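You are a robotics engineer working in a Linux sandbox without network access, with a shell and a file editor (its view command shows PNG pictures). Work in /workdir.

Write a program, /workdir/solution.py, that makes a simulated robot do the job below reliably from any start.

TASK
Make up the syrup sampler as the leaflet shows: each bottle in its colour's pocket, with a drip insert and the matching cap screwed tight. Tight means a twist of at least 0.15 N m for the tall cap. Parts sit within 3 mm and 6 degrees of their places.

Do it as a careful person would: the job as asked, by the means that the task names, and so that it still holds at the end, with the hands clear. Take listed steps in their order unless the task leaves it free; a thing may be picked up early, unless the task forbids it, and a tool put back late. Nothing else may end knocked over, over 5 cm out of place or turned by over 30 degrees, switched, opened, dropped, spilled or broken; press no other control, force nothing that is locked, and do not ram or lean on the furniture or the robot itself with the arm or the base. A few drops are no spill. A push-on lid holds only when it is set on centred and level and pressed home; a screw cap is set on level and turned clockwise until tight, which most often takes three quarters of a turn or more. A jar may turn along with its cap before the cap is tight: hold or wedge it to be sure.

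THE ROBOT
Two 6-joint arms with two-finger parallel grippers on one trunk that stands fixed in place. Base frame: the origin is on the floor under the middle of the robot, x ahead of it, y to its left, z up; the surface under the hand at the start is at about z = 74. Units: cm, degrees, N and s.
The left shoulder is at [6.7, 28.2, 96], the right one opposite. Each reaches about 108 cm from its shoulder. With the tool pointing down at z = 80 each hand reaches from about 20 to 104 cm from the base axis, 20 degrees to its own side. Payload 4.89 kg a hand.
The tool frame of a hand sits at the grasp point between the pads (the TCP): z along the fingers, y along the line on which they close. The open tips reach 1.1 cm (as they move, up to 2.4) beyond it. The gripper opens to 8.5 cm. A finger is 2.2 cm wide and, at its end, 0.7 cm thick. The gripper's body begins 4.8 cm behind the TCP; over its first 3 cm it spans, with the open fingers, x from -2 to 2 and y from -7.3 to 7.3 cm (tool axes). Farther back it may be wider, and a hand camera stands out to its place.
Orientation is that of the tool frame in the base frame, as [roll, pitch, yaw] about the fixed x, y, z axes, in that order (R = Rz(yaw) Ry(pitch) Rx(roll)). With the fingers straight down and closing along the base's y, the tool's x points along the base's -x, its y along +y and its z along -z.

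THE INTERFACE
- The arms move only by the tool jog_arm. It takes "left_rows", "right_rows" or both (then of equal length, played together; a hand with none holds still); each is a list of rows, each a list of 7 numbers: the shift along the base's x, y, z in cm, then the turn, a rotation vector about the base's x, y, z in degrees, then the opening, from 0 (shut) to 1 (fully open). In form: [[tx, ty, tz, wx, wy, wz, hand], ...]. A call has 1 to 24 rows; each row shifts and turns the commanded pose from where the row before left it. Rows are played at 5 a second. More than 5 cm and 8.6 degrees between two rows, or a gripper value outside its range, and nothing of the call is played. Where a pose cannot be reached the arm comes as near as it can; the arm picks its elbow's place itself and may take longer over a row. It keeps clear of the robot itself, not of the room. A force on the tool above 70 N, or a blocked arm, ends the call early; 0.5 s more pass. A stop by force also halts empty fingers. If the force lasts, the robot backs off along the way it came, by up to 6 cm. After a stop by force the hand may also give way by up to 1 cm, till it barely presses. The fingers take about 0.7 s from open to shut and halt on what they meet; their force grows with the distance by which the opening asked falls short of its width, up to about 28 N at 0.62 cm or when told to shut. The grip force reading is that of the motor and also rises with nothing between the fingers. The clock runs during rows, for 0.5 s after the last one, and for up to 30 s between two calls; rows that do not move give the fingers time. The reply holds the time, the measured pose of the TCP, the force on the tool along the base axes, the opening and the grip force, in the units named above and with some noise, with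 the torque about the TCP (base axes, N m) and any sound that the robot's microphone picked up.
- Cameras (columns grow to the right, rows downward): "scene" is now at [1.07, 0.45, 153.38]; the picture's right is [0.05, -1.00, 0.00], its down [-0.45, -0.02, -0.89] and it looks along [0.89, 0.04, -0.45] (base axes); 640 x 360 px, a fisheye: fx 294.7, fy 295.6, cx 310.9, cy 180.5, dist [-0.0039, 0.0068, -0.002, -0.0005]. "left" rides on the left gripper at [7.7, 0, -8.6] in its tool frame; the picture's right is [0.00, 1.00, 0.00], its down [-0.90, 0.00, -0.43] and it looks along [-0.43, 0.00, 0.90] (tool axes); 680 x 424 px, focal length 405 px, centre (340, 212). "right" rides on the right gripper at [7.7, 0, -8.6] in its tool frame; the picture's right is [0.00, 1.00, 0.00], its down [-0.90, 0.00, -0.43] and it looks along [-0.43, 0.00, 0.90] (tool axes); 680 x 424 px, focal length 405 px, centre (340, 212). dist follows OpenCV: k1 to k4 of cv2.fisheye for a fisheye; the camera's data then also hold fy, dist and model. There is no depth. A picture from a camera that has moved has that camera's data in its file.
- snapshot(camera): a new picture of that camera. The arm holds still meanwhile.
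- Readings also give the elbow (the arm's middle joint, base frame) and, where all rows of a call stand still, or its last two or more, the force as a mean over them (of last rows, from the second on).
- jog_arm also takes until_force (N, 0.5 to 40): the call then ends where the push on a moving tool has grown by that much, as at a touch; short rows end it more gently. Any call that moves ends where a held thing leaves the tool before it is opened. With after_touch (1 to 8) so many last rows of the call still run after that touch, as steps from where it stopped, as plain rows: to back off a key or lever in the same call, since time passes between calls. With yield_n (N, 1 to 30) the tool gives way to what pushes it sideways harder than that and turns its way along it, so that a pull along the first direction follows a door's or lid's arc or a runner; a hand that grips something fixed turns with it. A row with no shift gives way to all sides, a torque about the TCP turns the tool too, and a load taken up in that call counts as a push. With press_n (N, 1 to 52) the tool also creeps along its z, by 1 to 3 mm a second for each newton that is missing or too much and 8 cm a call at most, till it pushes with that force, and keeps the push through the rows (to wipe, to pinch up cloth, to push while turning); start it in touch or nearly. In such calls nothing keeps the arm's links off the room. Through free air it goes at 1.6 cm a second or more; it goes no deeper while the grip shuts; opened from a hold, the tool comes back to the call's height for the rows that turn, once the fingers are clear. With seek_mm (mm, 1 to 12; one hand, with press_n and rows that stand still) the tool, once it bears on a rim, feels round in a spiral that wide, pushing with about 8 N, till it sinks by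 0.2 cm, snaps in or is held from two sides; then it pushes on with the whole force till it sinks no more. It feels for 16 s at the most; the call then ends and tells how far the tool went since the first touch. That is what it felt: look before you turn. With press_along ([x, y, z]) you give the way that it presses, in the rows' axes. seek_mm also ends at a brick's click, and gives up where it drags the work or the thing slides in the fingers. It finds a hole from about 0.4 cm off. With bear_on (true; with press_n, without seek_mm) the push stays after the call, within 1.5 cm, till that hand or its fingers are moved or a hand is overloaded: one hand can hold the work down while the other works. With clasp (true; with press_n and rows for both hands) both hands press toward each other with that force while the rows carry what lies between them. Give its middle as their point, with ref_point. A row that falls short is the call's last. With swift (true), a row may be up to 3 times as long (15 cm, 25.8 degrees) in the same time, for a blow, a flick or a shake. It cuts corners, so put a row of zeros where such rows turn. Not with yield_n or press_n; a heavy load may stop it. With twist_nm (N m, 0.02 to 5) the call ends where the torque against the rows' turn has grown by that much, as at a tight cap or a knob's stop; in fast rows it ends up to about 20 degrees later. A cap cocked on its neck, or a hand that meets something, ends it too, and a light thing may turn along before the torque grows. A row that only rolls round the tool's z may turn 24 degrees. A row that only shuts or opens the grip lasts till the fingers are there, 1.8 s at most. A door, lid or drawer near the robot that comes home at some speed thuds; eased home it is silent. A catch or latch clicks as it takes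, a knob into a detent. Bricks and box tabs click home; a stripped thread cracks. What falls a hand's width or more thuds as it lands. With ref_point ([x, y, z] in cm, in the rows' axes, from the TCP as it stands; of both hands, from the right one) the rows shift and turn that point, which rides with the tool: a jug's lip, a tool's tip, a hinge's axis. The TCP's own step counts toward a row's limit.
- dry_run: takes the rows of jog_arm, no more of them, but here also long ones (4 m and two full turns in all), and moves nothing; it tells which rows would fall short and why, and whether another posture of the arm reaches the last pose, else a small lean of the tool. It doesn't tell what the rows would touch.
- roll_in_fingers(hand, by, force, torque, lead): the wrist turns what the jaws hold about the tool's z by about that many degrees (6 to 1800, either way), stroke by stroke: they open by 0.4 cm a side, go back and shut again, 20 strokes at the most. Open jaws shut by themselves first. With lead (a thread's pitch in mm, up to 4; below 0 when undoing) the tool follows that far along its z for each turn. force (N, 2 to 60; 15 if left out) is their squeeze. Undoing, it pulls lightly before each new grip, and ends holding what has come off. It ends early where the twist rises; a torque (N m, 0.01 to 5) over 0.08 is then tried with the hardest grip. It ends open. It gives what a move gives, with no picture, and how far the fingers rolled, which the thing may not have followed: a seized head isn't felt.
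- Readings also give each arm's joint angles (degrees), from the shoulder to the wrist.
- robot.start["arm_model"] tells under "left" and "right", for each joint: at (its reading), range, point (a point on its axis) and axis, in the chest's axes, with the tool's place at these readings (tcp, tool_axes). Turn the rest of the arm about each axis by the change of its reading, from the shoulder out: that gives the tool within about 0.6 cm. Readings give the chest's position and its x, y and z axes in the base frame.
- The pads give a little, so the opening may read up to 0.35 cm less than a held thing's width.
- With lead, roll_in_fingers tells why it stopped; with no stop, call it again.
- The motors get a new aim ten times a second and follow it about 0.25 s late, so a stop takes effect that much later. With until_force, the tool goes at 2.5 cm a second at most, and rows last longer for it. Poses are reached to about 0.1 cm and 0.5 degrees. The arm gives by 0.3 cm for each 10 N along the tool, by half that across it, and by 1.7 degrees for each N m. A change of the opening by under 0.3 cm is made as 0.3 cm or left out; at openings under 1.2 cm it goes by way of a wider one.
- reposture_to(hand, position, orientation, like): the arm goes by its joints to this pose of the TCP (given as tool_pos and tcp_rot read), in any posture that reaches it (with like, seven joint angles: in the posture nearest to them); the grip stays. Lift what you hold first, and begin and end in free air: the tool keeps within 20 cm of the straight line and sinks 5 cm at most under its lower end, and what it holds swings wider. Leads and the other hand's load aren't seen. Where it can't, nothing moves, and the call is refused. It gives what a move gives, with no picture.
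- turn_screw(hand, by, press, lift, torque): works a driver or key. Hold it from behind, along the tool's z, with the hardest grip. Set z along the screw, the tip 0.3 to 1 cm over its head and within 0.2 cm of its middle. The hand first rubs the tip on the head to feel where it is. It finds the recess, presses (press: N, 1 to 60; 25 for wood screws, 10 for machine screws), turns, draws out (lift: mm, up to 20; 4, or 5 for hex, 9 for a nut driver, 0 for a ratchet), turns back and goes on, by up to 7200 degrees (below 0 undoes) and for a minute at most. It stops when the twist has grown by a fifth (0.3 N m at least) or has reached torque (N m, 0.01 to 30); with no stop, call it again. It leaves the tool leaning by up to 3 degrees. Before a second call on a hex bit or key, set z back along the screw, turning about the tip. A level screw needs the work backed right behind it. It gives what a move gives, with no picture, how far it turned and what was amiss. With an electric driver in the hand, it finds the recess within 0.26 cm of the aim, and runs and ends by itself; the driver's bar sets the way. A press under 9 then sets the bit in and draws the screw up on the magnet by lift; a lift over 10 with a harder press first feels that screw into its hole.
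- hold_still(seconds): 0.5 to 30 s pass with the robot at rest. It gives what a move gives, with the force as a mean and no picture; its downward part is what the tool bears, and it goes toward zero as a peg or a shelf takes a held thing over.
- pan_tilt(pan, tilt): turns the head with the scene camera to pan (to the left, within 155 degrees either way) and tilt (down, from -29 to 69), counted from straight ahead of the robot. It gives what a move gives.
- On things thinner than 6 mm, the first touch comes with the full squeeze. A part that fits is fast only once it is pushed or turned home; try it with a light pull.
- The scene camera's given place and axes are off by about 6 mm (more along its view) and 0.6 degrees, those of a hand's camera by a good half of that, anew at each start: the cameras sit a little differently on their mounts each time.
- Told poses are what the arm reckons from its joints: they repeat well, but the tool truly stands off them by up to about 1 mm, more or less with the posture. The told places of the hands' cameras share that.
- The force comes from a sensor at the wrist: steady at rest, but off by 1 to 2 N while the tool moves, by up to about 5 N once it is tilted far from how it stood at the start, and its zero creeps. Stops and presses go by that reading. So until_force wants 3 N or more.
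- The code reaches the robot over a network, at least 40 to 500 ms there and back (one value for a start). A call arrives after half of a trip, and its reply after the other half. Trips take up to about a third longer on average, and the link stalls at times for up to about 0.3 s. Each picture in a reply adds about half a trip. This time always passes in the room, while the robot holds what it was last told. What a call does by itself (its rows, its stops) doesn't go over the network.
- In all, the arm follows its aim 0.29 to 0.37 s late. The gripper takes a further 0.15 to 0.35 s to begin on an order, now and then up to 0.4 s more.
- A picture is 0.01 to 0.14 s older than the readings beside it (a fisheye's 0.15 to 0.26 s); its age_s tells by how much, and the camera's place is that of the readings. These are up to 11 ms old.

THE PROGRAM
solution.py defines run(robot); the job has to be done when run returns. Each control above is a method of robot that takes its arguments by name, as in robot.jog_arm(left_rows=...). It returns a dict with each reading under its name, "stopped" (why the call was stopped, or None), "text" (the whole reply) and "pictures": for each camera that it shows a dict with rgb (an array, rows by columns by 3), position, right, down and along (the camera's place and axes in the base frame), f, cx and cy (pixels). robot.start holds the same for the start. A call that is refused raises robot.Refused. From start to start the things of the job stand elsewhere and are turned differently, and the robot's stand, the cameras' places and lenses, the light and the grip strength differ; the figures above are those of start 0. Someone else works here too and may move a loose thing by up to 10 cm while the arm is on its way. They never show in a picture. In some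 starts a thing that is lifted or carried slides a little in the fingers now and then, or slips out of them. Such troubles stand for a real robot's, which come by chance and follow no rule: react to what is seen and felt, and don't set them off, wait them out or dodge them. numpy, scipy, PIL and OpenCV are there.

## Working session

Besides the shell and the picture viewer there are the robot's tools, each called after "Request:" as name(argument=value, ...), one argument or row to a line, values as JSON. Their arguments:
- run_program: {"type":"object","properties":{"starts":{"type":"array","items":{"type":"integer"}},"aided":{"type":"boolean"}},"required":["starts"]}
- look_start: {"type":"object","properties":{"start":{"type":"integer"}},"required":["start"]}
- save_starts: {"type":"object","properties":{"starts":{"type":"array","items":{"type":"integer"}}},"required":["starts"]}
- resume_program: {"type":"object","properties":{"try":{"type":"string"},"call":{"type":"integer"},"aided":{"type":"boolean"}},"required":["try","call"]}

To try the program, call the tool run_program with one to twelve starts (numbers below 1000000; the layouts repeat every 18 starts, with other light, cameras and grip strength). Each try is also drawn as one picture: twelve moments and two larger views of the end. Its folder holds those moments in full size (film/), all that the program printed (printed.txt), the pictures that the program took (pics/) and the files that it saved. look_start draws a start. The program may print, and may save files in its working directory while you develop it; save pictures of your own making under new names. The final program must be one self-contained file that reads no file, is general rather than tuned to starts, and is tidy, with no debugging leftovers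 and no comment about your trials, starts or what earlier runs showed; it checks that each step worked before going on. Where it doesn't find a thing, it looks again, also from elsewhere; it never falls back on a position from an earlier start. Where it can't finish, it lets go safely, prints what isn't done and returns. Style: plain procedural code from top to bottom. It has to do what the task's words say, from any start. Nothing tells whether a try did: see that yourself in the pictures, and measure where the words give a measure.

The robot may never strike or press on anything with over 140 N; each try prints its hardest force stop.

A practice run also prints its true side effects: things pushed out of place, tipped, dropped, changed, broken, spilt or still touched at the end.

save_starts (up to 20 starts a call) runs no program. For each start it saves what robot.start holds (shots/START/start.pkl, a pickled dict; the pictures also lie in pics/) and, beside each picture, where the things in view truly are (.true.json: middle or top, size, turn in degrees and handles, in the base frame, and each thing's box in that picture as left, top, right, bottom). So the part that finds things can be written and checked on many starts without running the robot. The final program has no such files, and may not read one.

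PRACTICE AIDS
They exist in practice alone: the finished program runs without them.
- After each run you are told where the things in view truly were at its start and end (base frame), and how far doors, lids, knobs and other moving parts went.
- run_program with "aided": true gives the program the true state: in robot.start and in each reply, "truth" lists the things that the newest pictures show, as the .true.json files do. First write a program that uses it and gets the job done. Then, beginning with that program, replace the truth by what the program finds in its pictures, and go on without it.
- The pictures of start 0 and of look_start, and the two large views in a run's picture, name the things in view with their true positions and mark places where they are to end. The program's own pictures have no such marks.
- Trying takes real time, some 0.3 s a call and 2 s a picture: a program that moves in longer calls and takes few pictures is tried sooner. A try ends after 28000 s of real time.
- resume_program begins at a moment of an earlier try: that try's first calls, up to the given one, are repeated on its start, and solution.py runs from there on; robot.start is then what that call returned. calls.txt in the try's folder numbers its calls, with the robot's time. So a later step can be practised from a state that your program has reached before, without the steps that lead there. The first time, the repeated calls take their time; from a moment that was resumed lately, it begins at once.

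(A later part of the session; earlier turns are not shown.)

```bash
cd /workdir && cat src/30_move.py src/40_look.py
```

```text
# ---------------------------------------------------------------- arms

def arm_base(hand):
    return np.array([6, 42.0 * SIDE[hand], 96])


def arm_pose(hand, p, z):
    """For a TCP and tool direction: the wrist's last link, the arm's side direction, and how far it stretches."""
    wrist = p - 24.2 * z - arm_base(hand)
    heading = np.arctan2(wrist[1], wrist[0]) + np.arcsin(13.4 * SIDE[hand] / max(np.hypot(*wrist[:2]), 14))
    across = np.array([-np.sin(heading), np.cos(heading), 0])
    link = unit(np.cross(z, across))
    return link, across, np.linalg.norm(np.cross(wrist - 10 * link, across))


def stretch(hand, p, z=-UP):
    return arm_pose(hand, p, z)[2]


def roll_of(hand, p, R):
    """The turn of the last joint, clockwise as seen along the tool."""
    link = arm_pose(hand, p, R[:, 2])[0]
    return np.degrees(np.arctan2(np.cross(R[:, 0], link) @ R[:, 2], -link @ R[:, 0]))


def tool_axes(hand, p, z, roll):
    x = turn(z, roll) @ -arm_pose(hand, p, z)[0]
    return np.array([x, np.cross(z, x), z]).T


def reachable(hand, p, R):
    return 30 < stretch(hand, p, R[:, 2]) < 80.6 and abs(roll_of(hand, p, R)) < 171


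@lru_cache(maxsize=None)
def hand_points(opening):
    """Points all over the hand in the tool's axes, each with the room it needs around it."""
    points = []
    for solid, pitch, room in zip(finger_solids(opening), (0.4, 0.4, 0.7, 0.7, 1.2, 1.2), (0, 0, 0, 0, 0.2, 0.2)):
        edges = {tuple(sorted(face[[k - 1, k]])) for face in ConvexHull(solid).simplices for k in range(3)}
        points += [[*at, room] for edge in edges for at, _ in edge_samples(*solid[list(edge)], pitch)]
        points += [[*corner, room] for corner in solid]
    points += [[*at, 0.3] for at in grid([-2, 0, 2], np.arange(-3, 3.1), [-4.9])]
    points += [[0, 0, z, 4.4] for z in (-10.5, -13, -16, -19)]
    points += [[8.3, -0.7, -10, 2.2], [8.3, 0.7, -10, 2.2], [5.5, 0, -11, 2.2]]
    return np.array(points)


def scene(*without):
    """Everything that is known to be on the table."""
    things = S['fixed'] + [S['caddy']] + list(S['seated'].values()) + S['loose']
    return [thing for thing in things if thing and all(thing is not other for other in without)]


def standing(*without):
    """The known things that can hide others."""
    return [thing for thing in scene(*without) if thing['kind'] != 'board']


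def gap(points, room, others, floor):
    """The least free space, up to 3 cm, between points and a floor or other things."""
    least = min(3.0, (points[:, 2] - room).min() - floor)
    for other in others:
        extra = {'leaflet': 0.7, 'cup': 0.3}.get(other['kind'], 0)
        near = np.linalg.norm(points - middle(other), axis=1) - room < other['shape']['radius'] + least + extra
        if near.any():
            least = min(least, (distance(other, points[near]) - room[near]).min() - extra)
    return least


def clearance(hand, p, R, opening, others, held=None, floor=TABLE):
    """Free space around the hand and wrist at a pose, and around what the hand holds."""
    link, across, _ = arm_pose(hand, p, R[:, 2])
    wrist = p - 24.2 * R[:, 2]
    joints = [wrist, wrist - 5 * link] + [wrist - 10 * link + SIDE[hand] * along * across for along in (0, 6, 13)]
    spots = hand_points(round(opening, 1))
    points, room = np.vstack([p + spots[:, :3] @ R.T, joints]), np.r_[spots[:, 3], np.full(5, 8.0)]
    if held:
        load = p + placed(held, held['shape']['at'][::3]) @ R.T
        points, room = np.vstack([points, load]), np.r_[room, np.zeros(len(load))]
    return gap(points, room, others + S['keep_out'], floor)


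def reading(hand, name):
    return np.array(S['reply'][f'{hand}_{name}'], float)


def measured(hand):
    return reading(hand, 'tool_pos'), Rotation.from_euler('xyz', reading(hand, 'tcp_rot'), degrees=True).as_matrix()


def path(hand, start, goal, step):
    """Poses from one to another, a row apart, with the last joint turning evenly inside its range."""
    (p0, R0), (p1, R1) = start, goal
    roll0, roll1 = roll_of(hand, p0, R0), roll_of(hand, p1, R1)
    shift, lean = np.linalg.norm(p1 - p0), angle_between(R0[:, 2], R1[:, 2])
    limit = 23 if shift < 1e-3 and lean < 1e-2 else 8.3
    count = max(1, int(np.ceil(shift / step)), int(angle_between(R0[:, 0], R1[:, 0]) / limit))
    while True:
        poses = []
        for t in np.arange(1, count + 1) / count:
            p = p0 + t * (p1 - p0)
            poses.append((p, tool_axes(hand, p, unit(R0[:, 2] + t * (R1[:, 2] - R0[:, 2])), roll0 + t * (roll1 - roll0))))
        frames = Rotation.from_matrix([R0] + [R for _, R in poses])
        largest = np.degrees((frames[1:] * frames[:-1].inv()).magnitude().max())
        if largest < limit:
            return poses
        count = max(count + 1, int(count * largest / limit))


def follow(hand, poses, **stops):
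    """Play poses as rows. Returns why the robot stopped early, or None."""
    for first in range(0, len(poses), 24):
        rows, (p, R) = [], S['aim'][hand]
        for goal_p, goal_R in poses[first:first + 24]:
            spin = Rotation.from_matrix(goal_R @ R.T).as_rotvec(degrees=True)
            rows.append([*(goal_p - p).tolist(), *spin.tolist(), S['grip'][hand]])
            p, R = goal_p, goal_R
        S['reply'] = S['robot'].jog_arm(**{hand + '_rows': rows}, **stops)
        true_p, true_R = measured(hand)
        off = Rotation.from_matrix(true_R @ R.T).as_rotvec(degrees=True)
        astray = np.linalg.norm(true_p - p) > 1.0 or np.linalg.norm(off) > 4
        S['aim'][hand] = (true_p, true_R) if S['reply']['stopped'] or astray else (p, R)
        stopped = S['reply']['stopped'] or astray and 'the arm fell short of its pose'
        if stopped and S['held'][hand]:
            S['reply'] = S['robot'].hold_still(seconds=0.5)
        if S['held'][hand] and reading(hand, 'opening') < S['held'][hand]['width'] / 2:
            S['held'][hand] = None
            raise Setback('the part slipped out of the fingers')
        if stopped:
            return stopped
    return None


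def glide(hand, poses):
    """Play poses that lie in free air."""
    stopped = follow(hand, poses)
    if stopped:
        raise Setback(stopped)


def rise(hand, by, step=1.0, **stops):
    """Go straight up or down."""
    p, R = S['aim'][hand]
    return follow(hand, path(hand, (p, R), (p + by * UP, R), step), **stops)


def set_fingers(hand, opening):
    S['grip'][hand] = float(min(opening / 8.45, 1))
    follow(hand, [S['aim'][hand]] * 2)


def lifted(hand, pose, height):
    """A pose raised to a height, and drawn in toward the shoulder as far as the arm needs that."""
    p, R = np.r_[pose[0][:2], height], pose[1]
    while stretch(hand, p, R[:, 2]) > 80.6 and np.hypot(*(p - arm_base(hand))[:2]) > 40:
        p = p - unit((p - arm_base(hand)) * [1, 1, 0])
    return p, tool_axes(hand, p, R[:, 2], roll_of(hand, *pose))


def travel(hand, p, R, opening=None):
    """Go up, across and down to a pose, no higher than needed. Empty fingers may change their opening on the way."""
    S['aim'][hand] = start = measured(hand)
    held, others = S['held'][hand], scene()
    widths = {float(reading(hand, 'opening')), opening or float(reading(hand, 'opening'))}
    lowest = max(start[0][2], p[2], TABLE + 15 if not held and np.linalg.norm(p - start[0]) > 12 else 0)

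    def room(pose):
        if stretch(hand, pose[0], pose[1][:, 2]) > 81:
            return -1
        return min(clearance(hand, *pose, width, others, held) for width in widths)

    for height in np.arange(lowest, TABLE + 46, 1.5):
        up, over = lifted(hand, start, height), lifted(hand, (p, R), height)
        slanted = [pose for low, high in ((start, up), ((p, R), over)) if np.linalg.norm((high[0] - low[0])[:2]) > 0.1
                   for pose in path(hand, low, high, 1.5)]
        if all(room(pose) > 0.9 for pose in [up] + path(hand, up, over, 1.5)) and all(room(pose) > 0 for pose in slanted):
            break
    else:
        raise Setback('there is no free way for the hand')
    legs = [path(hand, a, b, step) + [b] if np.abs(a[0] - b[0]).max() + np.abs(a[1] - b[1]).max() > 1e-3 else []
            for a, b, step in ((start, up, 2), (up, over, 3 if held else 4.5), (over, (p, R), 2))]
    if opening:
        glide(hand, legs.pop(0))
        S['grip'][hand] = float(min(opening / 8.45, 1))
    glide(hand, sum(legs, []) or [(p, R)])
    if opening and abs(reading(hand, 'opening') - opening) > 0.3:
        set_fingers(hand, opening)


def park(hand):
    """Take a hand out of the other's way, high up beside the work place."""
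    p = np.array([42, 52.0 * SIDE[hand], TABLE + 40])
    if np.linalg.norm(S['aim'][hand][0] - p) > 3:
        travel(hand, p, tool_axes(hand, p, -UP, 0))


def take_turn(hand):
    """Leave the work place to one hand."""
    for other in SIDE:
        if other != hand:
            park(other)
    S['turn'] = hand


# ---------------------------------------------------------------- looking

def snap(hand):
    picture = S['robot'].snapshot(camera=hand)['pictures'][hand]
    return make_view(hand, picture, *measured(hand), float(reading(hand, 'opening')))


def look_from(hand, x, y, lean):
    """A wide view from high up, with the tool leaning forward."""
    p, z = np.array([x, y, TABLE + 40]), turn(ACROSS, -lean) @ -UP
    travel(hand, p, axes_along(z, ACROSS), 8.5)
    return snap(hand)


def look_around(hand, centre, height, rolls=(-110, 0, 110)):
    """Views of a place from several sides, with the open hand about so high above it."""
    if roll_of(hand, *S['aim'][hand]) > np.mean(rolls):
        rolls = rolls[::-1]
    level = np.cross(unit((centre - arm_base(hand)) * [1, 1, 0]), UP)
    for extra, lean in sorted(grid([0, 3, 6, 10, 15], range(0, 50, 6), [0])[:, :2].tolist(), key=lambda e: 2 * e[0] + e[1]):
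        z = turn(level, lean) @ -UP
        p = centre - z * (height + extra)
        poses = [(p + max(0, 0.3 * height - 5) * R[:, 0], R) for R in (tool_axes(hand, p, z, roll) for roll in rolls)]
        if all(reachable(hand, *pose) and clearance(hand, *pose, 8.5, scene()) > 1.2 for pose in poses):
            break
    else:
        raise Setback('there is no room to look at the place')
    views = []
    for pose in poses:
        travel(hand, *pose, 8.5)
        views.append(snap(hand))
    return views


def shift_caddy(caddy):
    """Take a new pose for the caddy, and carry what sits in it along."""
    old = S['caddy']
    for thing in S['seated'].values():
        spin = caddy['R'] @ old['R'].T
        thing.update(p=caddy['p'] + spin @ (thing['p'] - old['p']), R=spin @ thing['R'])
    S['caddy'] = caddy


def track_caddy(views, others=()):
    """Refit the caddy where it is believed to be. False if it isn't there."""
    caddy = dict(S['caddy'])
    hiding = standing(S['caddy']) + list(others)
    fit([caddy], views, [0.5, 0.5, 1e-3, 1e-3, 1e-3, 2], hiding)
    if support(caddy, views, hiding) < 0.6:
        return False
    shift_caddy(caddy)
    return True


def seek_caddy(hand):
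    """Find the caddy anew from high up, from more places if need be."""
    for x, y, lean in ((50, 8, 12), (48, 8 + 15 * SIDE[hand], 5), (60, 8, 15), (48, 8 - 12 * SIDE[hand], 5)):
        view = look_from(hand, x, y, lean)
        caddy = find_flat('caddy', [view], np.array([72, 8, TABLE]), 30)
        if caddy and support(caddy, [view]) > (0.4 if S['seated'] else 0.55):
            if S['seated'] and caddy['R'][:, 0] @ S['caddy']['R'][:, 0] < 0:
                caddy['R'] = caddy['R'] * [-1, -1, 1]
            shift_caddy(caddy)
            return view
    raise Setback('the caddy is not to be seen')


def calibrate(hand):
    """Find the caddy, and from views all round it how the camera really sits on this hand."""
    for _ in range(4):
        views = [seek_caddy(hand)]
        if not S['leaflet']:
            views.append(look_from(hand, 54, 8, 28))
            S['leaflet'] = find_leaflet(views, np.array([105, 5, TABLE]))
            S['fixed'] += [S['leaflet']] if S['leaflet'] else []
        overhead = look_around(hand, placed(S['caddy'], 3.4 * UP), 16)
        near = look_around(hand, placed(S['caddy'], 3.4 * UP), 8, (-90, 90))
        caddy, mount = dict(S['caddy']), S['mount'][hand]
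        fit([caddy], views + overhead, [2, 2, 1e-3, 1e-3, 1e-3, 5], reaches=(1.2, 1.2, 1.2, 0.8, 0.5, 0.3, 0.3, 0.15), calibrate=True)
        fit([caddy], views + overhead + near, [2, 2, 1e-3, 1e-3, 1e-3, 5], reaches=(0.3, 0.15, 0.15, 0.08, 0.08), calibrate=True)
        if min(support(caddy, [view]) for view in overhead + near) > 0.65:
            S['blur'][hand] = 3
            shift_caddy(caddy)
            if S['leaflet']:
                fit([S['leaflet']], views + overhead, [1, 1, 1e-3, 1e-3, 1e-3, 2], [caddy], reaches=(1, 0.5, 0.3))
            return overhead
        S['mount'][hand] = mount
    raise Setback('the views of the caddy do not agree')


def read_pockets(views):
    """Tell from the patches beside the pockets which way round the empty caddy stands, and each pocket's colour."""
    patch, trials = grid(np.linspace(-1.4, 1.4, 8), [-2.7, -2.5], [3.42]), []
    for caddy in (S['caddy'], dict(S['caddy'], R=S['caddy']['R'] * [-1, -1, 1])):
        hues = [hue_of(placed(caddy, patch + [x, 0, 0]), UP, views, []) for x in POCKETS[:, 0]]
        misses = np.array([[45 if hue is None else abs(wrap(hue - HUES[colour])) for colour in HUES] for hue in hues])
        pockets, colours = linear_sum_assignment(misses)
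        trials.append((misses[pockets, colours].sum(), caddy, [list(HUES)[i] for i in colours]))
    miss, caddy, colours = min(trials, key=lambda trial: trial[0])
    if miss > 80:
        raise Setback('the colours of the pockets are not to be made out')
    S.update(caddy=caddy, colours=colours)


def refresh_parts(views, centre, span):
    """Bring the loose parts around a centre up to date with new views. Gives those that the views show."""
    steady, hiding = scene(*S['loose']), standing(*S['loose'])
    found, unseen = find_parts(views, centre, span, steady), []
    for old in S['loose']:
        others = hiding + [thing for thing in S['loose'] + found if distance(thing, middle(old)) > 0.3]
        shown = sum(in_sight(view, placed(old, old['shape']['corners'][::4]), others).mean() for view in views)
        if shown < 0.5 * len(views) or np.abs(middle(old) - centre)[:2].max() > span:
            unseen.append(old)
        else:
            again = dict(old)
            fit([again], views, [0.3, 0.3, 0.1, 3, 3, 5], others)
            again['merit'] = merit(again, views, others) - 0.05
            if again['merit'] > LEAST_MERIT[old['kind']]:
                found.append(again)
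    S['loose'] = []
    for thing in found:
        settle(thing, steady)
    for thing in sorted(found, key=lambda thing: -thing['merit']) + unseen:
        alike = [other for other in S['loose'] if other['kind'] == thing['kind']]
        if all(distance(other, middle(thing)) > 0.3 for other in S['loose']) and len(alike) < 6 and not (
                thing['kind'] == 'cap' and any(other['colour'] == thing['colour'] for other in alike)):
            S['loose'].append(thing)
    return [thing for thing in S['loose'] if any(thing is seen for seen in found)]


def survey_board(hand):
    """Find this hand's board, what stands on it, and the parts around it."""
    for x, y in ((48, 32), (52, 42), (44, 20)):
        view = look_from(hand, x, y * SIDE[hand], 3)
        board = find_flat('board', [view], np.array([72, 32 * SIDE[hand], TABLE]), 24)
        if board:
            break
    else:
        raise Setback('a board is not to be seen')
    views = [view] + look_around(hand, board['p'], 31)
    board = find_flat('board', views, board['p'], 12) or board
    S['boards'][hand] = [board] + find_rings(board, views[1:], [])
    S['fixed'] += S['boards'][hand] + (find_cups(views, board['p'] + [30, 0, 0]) if hand == 'left' else [])
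    refresh_parts(views, board['p'], 30)


def check_caddy(hand):
    """Make sure from above where the caddy is."""
    for attempt in range(3):
        if attempt or not S['caddy']:
            seek_caddy(hand)
        views = look_around(hand, placed(S['caddy'], 3.4 * UP), 20, (-90, 90))
        if track_caddy(views):
            if not S['seated']:
                read_pockets(views)
            return views
    raise Setback('the caddy is not where it seemed to be')


def in_world(held, p, R):
    """A held part where it is with the tool at this pose."""
    return dict(held, p=p + R @ held['p'], R=R @ held['R'])


def slid(part, view, shift, tilt):
    """A held part after a shift along the tool's axes and a tilt between the pads."""
    spin, pivot = turn(view['R'][:, 1], tilt), view['p'] + 1.8 * view['R'][:, 2]
    return dict(part, p=pivot + spin @ (part['p'] - pivot) + view['R'] @ shift, R=spin @ part['R'])


def scan_insert(gripped, view):
    """Of all the ways an insert may have slid in the fingers, the one whose edges show best."""
    shifts, trials = grid(np.arange(-0.9, 0.91, 0.03), [0], np.arange(-0.36, 0.9, 0.12)), []
    unmasked = dict(view, free=np.ones_like(view['free']))
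    for tilt in range(-50, 51, 2):
        at, _, normals, signs, lengths = outline(slid(gripped, view, np.zeros(3), tilt), unmasked)
        pixels = project(view, at + (shifts @ view['R'].T)[:, None])
        inner, outer = (sample(view['rgb'], pixels + k * normals) for k in (-1, 1))
        slope = np.linalg.norm(outer - inner, axis=2) / ((inner + outer).mean(2) / 2 + 60)
        slope *= (signs >= 0) | ((outer - inner).sum(2) > 0)
        scores = ((np.sqrt(ramp(slope, 0.02, 0.25)) - 0.35) * sample(view['free'], pixels)) @ (lengths * (1 + 2 * (signs < 0)))
        scores -= 3 * np.hypot(1, np.linalg.norm(shifts / [0.2, 1, 0.05], axis=1)) + abs(tilt) / 8
        trials.append((scores.max(), shifts[scores.argmax()], tilt))
    return slid(gripped, view, *max(trials, key=lambda trial: trial[0])[1:])


def check_held(hand, view):
    """Measure how the part sits in the fingers. False if the view doesn't make that out."""
    held, trials = S['held'][hand], []
    if held['kind'] == 'insert':
        view = dict(view, maps=dict(insert=view['maps']['ring']))
        gripped = dict(held, shape=SHAPES['insert close up'], **held['gripped'])
        part = scan_insert(in_world(gripped, view['p'], view['R']), view)
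        fit([part], [view], [0.05, 0.05, 0.01, 0.5, 2, 0.5], axes=view['R'], reaches=(0.05, 0.05))
        trials.append((support(part, [view]), part))
    else:
        starts = grid([0, -0.5, 0.5], 0.55 * np.arange(-5, 7), [0, -12, 12, -28, 28])
        for dx, dz, tilt in starts[np.argsort(np.abs(starts) @ [1, 0.4, 0.04])]:
            part = slid(in_world(held, view['p'], view['R']), view, [dx, 0, dz], tilt)
            fit([part], [view], [0.3, 0.05, 0.15, 0.5, 4, 0.5], axes=view['R'], reaches=(0.3, 0.3, 0.15, 0.15, 0.08))
            trials.append((support(part, [view]), part))
            if trials[-1][0] > (0.6 if len(trials) == 1 else 0.75):
                break
    score, part = max(trials, key=lambda trial: trial[0] + 0.03 * (trial is trials[0]))
    if score < 0.38:
        return False
    if held['kind'] == 'cap' and right_way_round(part, [view], []) < -0.08:
        part.update(p=placed(part, 3.1 * UP), R=part['R'] * [1, -1, -1])
    if held['kind'] == 'bottle':
        held['colour'] = label_colour(part, [view], []) or held['colour']
    held.update(p=(part['p'] - view['p']) @ view['R'], R=view['R'].T @ part['R'])
    return True
```

```bash
cd /workdir && cat src/50_plan.py src/70_job.py
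```

```text
# ---------------------------------------------------------------- planning

@lru_cache(maxsize=None)
def holds(kind):
    """The ways to hold a thing, each as its pose in the tool's axes."""
    found = []
    for height, width, roll, bite, cost in GRIPS[kind]:
        fingers = dict(shape=make_shape(finger_solids(width + 0.3), pitch=9), p=np.zeros(3), R=np.eye(3))
        for slant, aside, _ in grid(range(-150, 151, 10), [0, -0.5, 0.5] if kind == 'insert' else [0], [0]):
            R = turn(ACROSS, 180 + slant) @ turn(UP, roll)
            held = make_thing(kind, [aside, 0, finger_reach(width) - bite] - height * R[:, 2], R)
            if distance(fingers, placed(held, held['shape']['at'])).min() > 0.12:
                found.append(dict(held, width=width, roll=roll, cost=cost + abs(aside)))
    return found


def slant_of(held):
    return angle_between(held['R'][:, 2], -UP)


def ready(held, leeway=1):
    """Whether a part is held so that it can go straight into its place."""
    kind, tips = held['kind'], (finger_reach(held['width']) * UP - held['p']) @ held['R'][:, 2]
    low, high = TIP_HEIGHTS[kind]
    return slant_of(held) < MOST_SLANT[kind] + leeway and held['width'] == GRIPS[kind][0][1] and low < tips < high


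def pose_for(held, foot, axes):
    """The tool's pose that brings a held part to a place, with the pads closing along the given y axis."""
    R = axes @ axes_along(held['R'][:, 2], ACROSS).T
    return foot - R @ held['p'], R


def strain(hand, p, R):
    """How awkward a pose is for the arm."""
    return ((angle_between(R[:, 2], -UP) / 45) ** 2 + abs(roll_of(hand, p, R)) / 300
            + 0.15 * max(0, stretch(hand, p, R[:, 2]) - 76))


def tightness(hand, p, R, opening, held, others):
    """How cramped the fingers are at a pose, shut and open, and on the way up from it; inf if they don't fit."""
    below = [other for other in others if other['kind'] in ('board', 'ring')]
    beside = [other for other in others if other['kind'] not in ('board', 'ring')]
    over = min(clearance(hand, p, R, width, below) for width in (held['width'], opening))
    if over < 0.14:
        return np.inf
    around = clearance(hand, p, R, held['width'], beside, floor=0)
    for lift in (0, 1.5, 3, 6):
        if around < 0.12:
            break
        around = min(around, clearance(hand, p + lift * UP, R, opening, beside, floor=0))
    tips = hand_points(round(opening, 1))[:, :3] @ R.T
    if around < 0.12 or min(distance(in_world(held, -lift * UP, R), tips).min() for lift in (0.7, 1.4, 2.5, 4)) < 0.12:
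        return np.inf
    return 5 * max(0, 0.5 - over) + 3 * max(0, 1 - around) + 0.2 * (3 - around)


def grasps(hand, part, others, charge, count=1):
    """The best few grasps of a part. charge tells the extra cost of a hold, inf if it is of no use."""
    kind, axis = part['kind'], part['R'][:, 2]
    if kind in ('bottle', 'caddy'):
        axes = part['R']
    else:
        axes = axes_along(axis, np.cross(UP, axis) if abs(axis[2]) < 0.999 else ACROSS)
    turned = np.array([axes @ turn(UP, roll) for roll in range(0, 360, {'bottle': 90, 'caddy': 180}.get(kind, 15))])
    failed = [R for spot, R in S['failed'] if np.linalg.norm(spot - middle(part)) < 1.5]
    options, found = [], []
    for held in holds(kind):
        extra, frames = held['cost'] + charge(held), turned @ held['R'].T
        for R in frames[(frames[:, 2, 2] < -0.45) & (np.abs(frames[:, 2, 1]) < 0.3) & (extra < np.inf)]:
            p = part['p'] - R @ held['p']
            if reachable(hand, p, R) and reachable(hand, p + 4 * UP, R):
                repeats = sum(abs(R[:, 1] @ old[:, 1]) > 0.9 and R[:, 2] @ old[:, 2] > 0.98 for old in failed)
                options.append(dict(hand=hand, held=held, p=p, R=R, cost=extra + strain(hand, p, R) + 8 * abs(R[2, 1]) + 2 * repeats))
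    for grasp in sorted(options, key=lambda grasp: grasp['cost']):
        if len(found) >= count and grasp['cost'] >= found[count - 1]['cost']:
            break
        trials = [(extra + tightness(hand, grasp['p'], grasp['R'], grasp['held']['width'] + play, grasp['held'], others), play)
                  for extra, play in ((0, 1.3), (1, 0.7))]
        cost, play = min(trials)
        if cost < np.inf:
            found.append(dict(grasp, cost=grasp['cost'] + cost, opening=grasp['held']['width'] + play))
            found.sort(key=lambda grasp: grasp['cost'])
    return found[:count]


def end_grasp(part, others):
    """A grasp of a lying cap or insert by its two ends, if one fits."""
    if part['kind'] == 'bottle' or abs(part['R'][2, 2]) > 0.6:
        return None
    options, along = [], unit(part['R'][:, 2] * [1, 1, 0])
    width = np.ptp(placed(part, part['shape']['corners']) @ along)
    for hand, sign, lean, bite, aside in product(SIDE, (1, -1), (0, -20, 20), (0.9, 0.6, 0.35), (0, -0.4, 0.4)):
        R = axes_along(turn(along, lean) @ -UP, sign * along)
        p = middle(part) - R @ [aside, 0, finger_reach(width) - bite]
        held = dict(make_thing(part['kind'], (part['p'] - p) @ R, R.T @ part['R']), width=width)
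        if reachable(hand, p, R) and reachable(hand, p + 4 * UP, R):
            cost = strain(hand, p, R) + tightness(hand, p, R, width + 0.8, held, others) - bite + 2 * abs(aside)
            options.append(dict(hand=hand, held=held, p=p, R=R, cost=cost, opening=width + 0.8))
    return min((grasp for grasp in options if grasp['cost'] < np.inf), key=lambda grasp: grasp['cost'], default=None)


def on_table(points, margin):
    """Which points lie at most so far outside the area that the two boards span."""
    corners = np.vstack([placed(things[0], things[0]['shape']['corners']) for things in S['boards'].values()])
    sides = ConvexHull(corners[:, :2]).equations
    return (points[..., :2] @ sides[:, :2].T + sides[:, 2]).max(-1) < margin


def free_spots(hands, near, others):
    """Roomy level places within easy reach of the hands, each with its height, the best first."""
    spots = grid(np.arange(44, 96, 2), np.arange(-56, 66, 2), [TABLE])
    level = on_table(spots, -4)
    for board in (things[0] for things in S['boards'].values()):
        outside = (np.abs((spots - board['p']) @ board['R'])[:, :2] - [16, 11]).max(1)
        spots[outside < 0, 2] += 0.8
        level &= np.abs(outside) > 5
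    spots = spots[level]
    room = np.min([distance(other, spots + 0.5 * UP) for other in others if other['kind'] != 'board'], 0)
    cost = 0.04 * np.linalg.norm(spots - near, axis=1) - np.minimum(room, 10)
    for hand in hands:
        cost += 0.3 * np.maximum(0, np.linalg.norm((spots - arm_base(hand))[:, :2], axis=1) - 72)
    chosen = []
    for spot in spots[room > 3][np.argsort(cost[room > 3])]:
        if len(chosen) < 4 and all(np.linalg.norm(spot - other) > 7 for other in chosen):
            chosen.append(spot)
    return chosen


def landing_cost(held, tilt):
    """How badly a hold suits putting the part down at a tilt, for the lean of the hand and its room over the table."""
    costs = [np.inf]
    for sign in (-1, 1):
        p, R = pose_for(held, np.zeros(3), turn(ACROSS, sign * tilt))
        part, points = in_world(held, p, R), hand_points(round(held['width'], 1))
        over = (p[2] + points[:, :3] @ R[2] - points[:, 3]).min() - placed(part, part['shape']['corners'])[:, 2].min()
        if R[2, 2] < -0.45 and over > 0.15:
            costs.append((angle_between(R[:, 2], -UP) / 45) ** 2 + 5 * max(0, 0.5 - over))
    return min(costs)


def landings(hand, held, tilt, users, near, others):
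    """Ways to put a held part down at a tilt, a few for each free spot."""
    for spot in free_spots({hand, *users[:1]}, near, others):
        options = []
        for yaw, sign, _ in grid(range(0, 360, 30), [-1, 1] if tilt else [1], [0]):
            p, R = pose_for(held, np.zeros(3), turn(UP, yaw) @ turn(ACROSS, sign * tilt))
            part = in_world(held, p, R)
            shift = spot - np.r_[middle(part)[:2], placed(part, part['shape']['corners'])[:, 2].min()]
            p, part = p + shift, dict(part, p=part['p'] + shift)
            if R[2, 2] < -0.44 and reachable(hand, p, R) and reachable(hand, p + 4 * UP, R):
                away = part['R'][:, 2] @ unit((spot - arm_base(users[0])) * [1, 1, 0])
                cost = strain(hand, p, R) + away + tightness(hand, p, R, held['width'] + 1.3, held, others)
                if cost < np.inf and min(distance(other, placed(part, part['shape']['corners'])).min()
                                         for other in others if other['kind'] != 'board') > 1:
                    options.append(dict(p=p, R=R, part=part, cost=cost))
        yield from sorted(options, key=lambda landing: landing['cost'])[:2]


def plan(part, users, relays, others):
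    """The grasp that begins to get a part ready in one of the users' hands, putting it down so many times on the way."""
    if not relays:
        for hand in users:
            for grasp in grasps(hand, part, others, lambda held: slant_of(held) / 15 if ready(held) else np.inf):
                return grasp
        return None
    for hand in sorted(SIDE, key=lambda hand: hand != users[0]):
        for tilt in PUT_DOWN[part['kind']]:
            for grasp in grasps(hand, part, others, lambda held: landing_cost(held, tilt), 3):
                for landing in islice(landings(hand, grasp['held'], tilt, users, part['p'], others), 3):
                    if plan(landing['part'], users, relays - 1, others):
                        return grasp
    return None


def pocket_stretch(hand, caddy):
    """How far an arm stretches to work over each pocket."""
    return np.array([stretch(hand, np.r_[pocket[:2], TABLE + 19]) for pocket in placed(caddy, POCKETS)])


def open_pockets(part):
    """The pockets that still lack a part like this."""
    return [i for i in range(5) if (part['kind'], i) not in S['seated'] and part['colour'] in (None, S['colours'][i])]


def users_of(part):
    """The hand that is to fit a part: the one on its side, if that can work over the part's pocket."""
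    hands = sorted(SIDE, key=lambda hand: (hand == 'left') != (part['kind'] == 'bottle'))
    able = [hand for hand in hands if pocket_stretch(hand, S['caddy'])[open_pockets(part) or [2]].min() < 80.3]
    return (able or hands)[:1]


def caddy_places(caddy, others):
    """Free places for the caddy, first those near it where both hands reach all pockets with ease."""
    spots = grid(np.arange(52, 84, 1.5), np.arange(-14, 18, 1.5), [TABLE])
    rim = SHAPES['caddy']['at'][::4] * [1, 1, 0] + 0.4 * UP
    options = []
    for spin in range(-90, 90, 10):
        R = turn(UP, spin) @ caddy['R']
        points = spots[:, None] + rim @ R.T
        free = on_table(points, 5).all(1) & on_table(spots, -3)
        for other in others:
            free[free] = distance(other, points[free]).min(1) > {'board': 1.2, 'leaflet': 11}.get(other['kind'], 2.5)
        for spot in spots[free]:
            thing = dict(caddy, p=spot, R=R)
            worst = max(pocket_stretch(hand, thing).max() for hand in SIDE)
            options.append((3 * max(0, worst - 76.5) + 0.2 * np.linalg.norm(spot - caddy['p']) + abs(spin) / 30, thing))
    return [thing for _, thing in sorted(options, key=lambda option: option[0])]


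# ---------------------------------------------------------------- the job

def choose(parts, least_relays=0):
    """Of some loose parts, the one that is easiest to get ready, with its first grasp."""
    for relays in range(least_relays, 4):
        moves = [(part, plan(part, users_of(part), relays, scene(part))) for part in parts]
        moves = [move for move in moves if move[1]]
        if moves:
            return min(moves, key=lambda move: move[1]['cost'])
    return None, None


def grasp_to_fit(part):
    return choose([part])[1]


def grasp_to_move(part):
    return choose([part], 1)[1] or end_grasp(part, scene(part))


def take_up(hand, part, find_grasp):
    """Look closely at a part and pick it up. Gives the hand that holds it, or None if no grasp fits after all."""
    take_turn(hand)
    part = inspect(hand, part)
    grasp = find_grasp(part)
    if not grasp:
        return None
    take_turn(grasp['hand'])
    pick(part, grasp)
    verify_hold(grasp['hand'])
    return grasp['hand']


def deliver(hand):
    """Fit the held part into its place, or put it down for a better grasp."""
    held, reach = S['held'][hand], pocket_stretch(hand, S['caddy'])
    pockets = sorted((i for i in open_pockets(held) if reach[i] < 80.3), key=lambda i: -reach[i])
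    if not pockets or not ready(held, LEEWAY[held['kind']]):
        put_down(hand)
        return
    pocket = pockets[-1] if slant_of(held) > 8 else pockets[0]
    S['pending'] = held['kind'], pocket
    set_in(hand, pocket)
    if held['kind'] == 'cap':
        screw_on(hand, pocket)
    else:
        let_go(hand)
    confirm(hand, held['kind'], pocket)
    S['pending'] = None


def wanted_parts(kind):
    return [part for part in S['loose'] if part['kind'] == kind and open_pockets(part)]


def search(kind):
    """Look over the table, place by place, till a part of this kind turns up that is still needed."""
    own = 'left' if kind == 'bottle' else 'right'
    around = [(0, 0), (-14, 0), (14, 0), (0, -24), (0, 24), (-14, -28), (14, -28), (-14, 28), (14, 28),
              (0, -50 * SIDE[own]), (0, -72 * SIDE[own])]
    for x, y in around:
        spot = S['boards'][own][0]['p'] + [x, y, 0]
        hand = 'left' if spot[1] > 5 else 'right'
        take_turn(hand)
        try:
            refresh_parts(look_around(hand, spot, 24), spot, 22)
        except Setback:
            continue
        if wanted_parts(kind):
            return
    S['searches'] += 1


def clear_way(part):
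    """Take a closer look at a part that can't be grasped, and move what hinders it, or else the part, to a free place."""
    hand = min(SIDE, key=lambda hand: stretch(hand, part['p']))
    take_turn(hand)
    part = inspect(hand, part)
    if grasp_to_fit(part):
        return
    near = [thing for thing in S['loose'] if thing is not part and distance(thing, middle(part)) < 9]
    near.sort(key=lambda thing: distance(thing, middle(part)))
    hindering = [thing for thing in near if any(plan(part, users_of(part), relays, scene(part, thing)) for relays in range(3))]
    for thing in hindering + [part] + near:
        grasp = grasp_to_move(thing)
        if grasp:
            hand = take_up(grasp['hand'], thing, grasp_to_move)
            if hand:
                put_down(hand)
            return
    raise Setback(f"the {part['kind']} can not be grasped where it is")


def fit_next(kind):
    """Get one more part of a kind into its place, or one step nearer to that."""
    parts = wanted_parts(kind)
    part, grasp = choose(parts)
    if not parts:
        search(kind)
    elif not part:
        clear_way(parts[S['setbacks'] % len(parts)])
    else:
        hand = take_up(grasp['hand'], part, grasp_to_fit)
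        if hand:
            deliver(hand)


def recover():
    """After a setback: get clear, put down what is held, and look again where it happened."""
    hand, spot = S['turn'], S['aim'][S['turn']][0] * [1, 1, 0] + TABLE * UP
    held, pending, S['pending'] = S['held'][hand], S['pending'], None
    if S['aim'][hand][0][2] < TABLE + 16:
        rise(hand, 4)
    if held and held['kind'] == 'caddy':
        put_caddy_down(hand)
    elif held and check_held(hand, snap(hand)):
        put_down(hand)
    elif held:
        set_down_as_held(hand)
    if len(S['boards']) == 2:
        if not S['caddy'] or distance(S['caddy'], spot) < 12:
            check_caddy(hand)
        refresh_parts(look_around(hand, spot, 22), spot, 20)
    may_sit = pending and not (held and held['kind'] == pending[0])
    if may_sit and not any(distance(part, seat_of(*pending) + UP) < 1 for part in S['loose']):
        confirm(hand, *pending)


def missing():
    return [(kind, i) for kind in ('bottle', 'insert', 'cap') for i in range(5) if (kind, i) not in S['seated']]


def advance():
    """Do the next step of the job."""
    for hand in SIDE:
        if hand not in S['boards']:
            take_turn(hand)
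            read_pockets(calibrate(hand))
            survey_board(hand)
            return
    if S['seated'] or not draw_caddy_near():
        fit_next(missing()[0][0])


def withdraw(hand):
    """Leave the hand empty and clear of the work."""
    if S['held'][hand]:
        set_down_as_held(hand)
    park(hand)


def run(robot):
    S.update(robot=robot, reply=robot.start, turn='left', white={}, blur=dict.fromkeys(SIDE, 12),
             mount=dict.fromkeys(SIDE, (CAMERA_AT, CAMERA_AXES)))
    S.update(aim={hand: measured(hand) for hand in SIDE}, grip=dict.fromkeys(SIDE, 1.0), held=dict.fromkeys(SIDE))
    S.update(fixed=[], boards={}, leaflet=None, keep_out=[], caddy=None, colours=None, loose=[], seated={}, twists={})
    S.update({'failed': [], 'pending': None, 'setbacks': 0, 'searches': 0, 'caddy moves': 0})
    upset = False
    for _ in range(150):
        if not missing() or S['setbacks'] > 30 or S['searches'] > 1:
            break
        try:
            if upset:
                recover()
            else:
                advance()
            upset = False
        except (Setback, robot.Refused) as trouble:
            print('Setback:', trouble)
            upset = True
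            S['setbacks'] += 1
    for hand in sorted(SIDE, key=lambda hand: hand != S['turn']):
        try:
            withdraw(hand)
        except (Setback, robot.Refused) as trouble:
            print('Setback:', trouble)
    for kind, i in missing():
        print(f'Not done: the {kind} of pocket {i + 1}')
    for i in range(5):
        if ('cap', i) in S['seated'] and S['twists'].get(i, 0) <= TIGHT_ENOUGH:
            print(f'Not done: the cap of pocket {i + 1} may not be tight')
```

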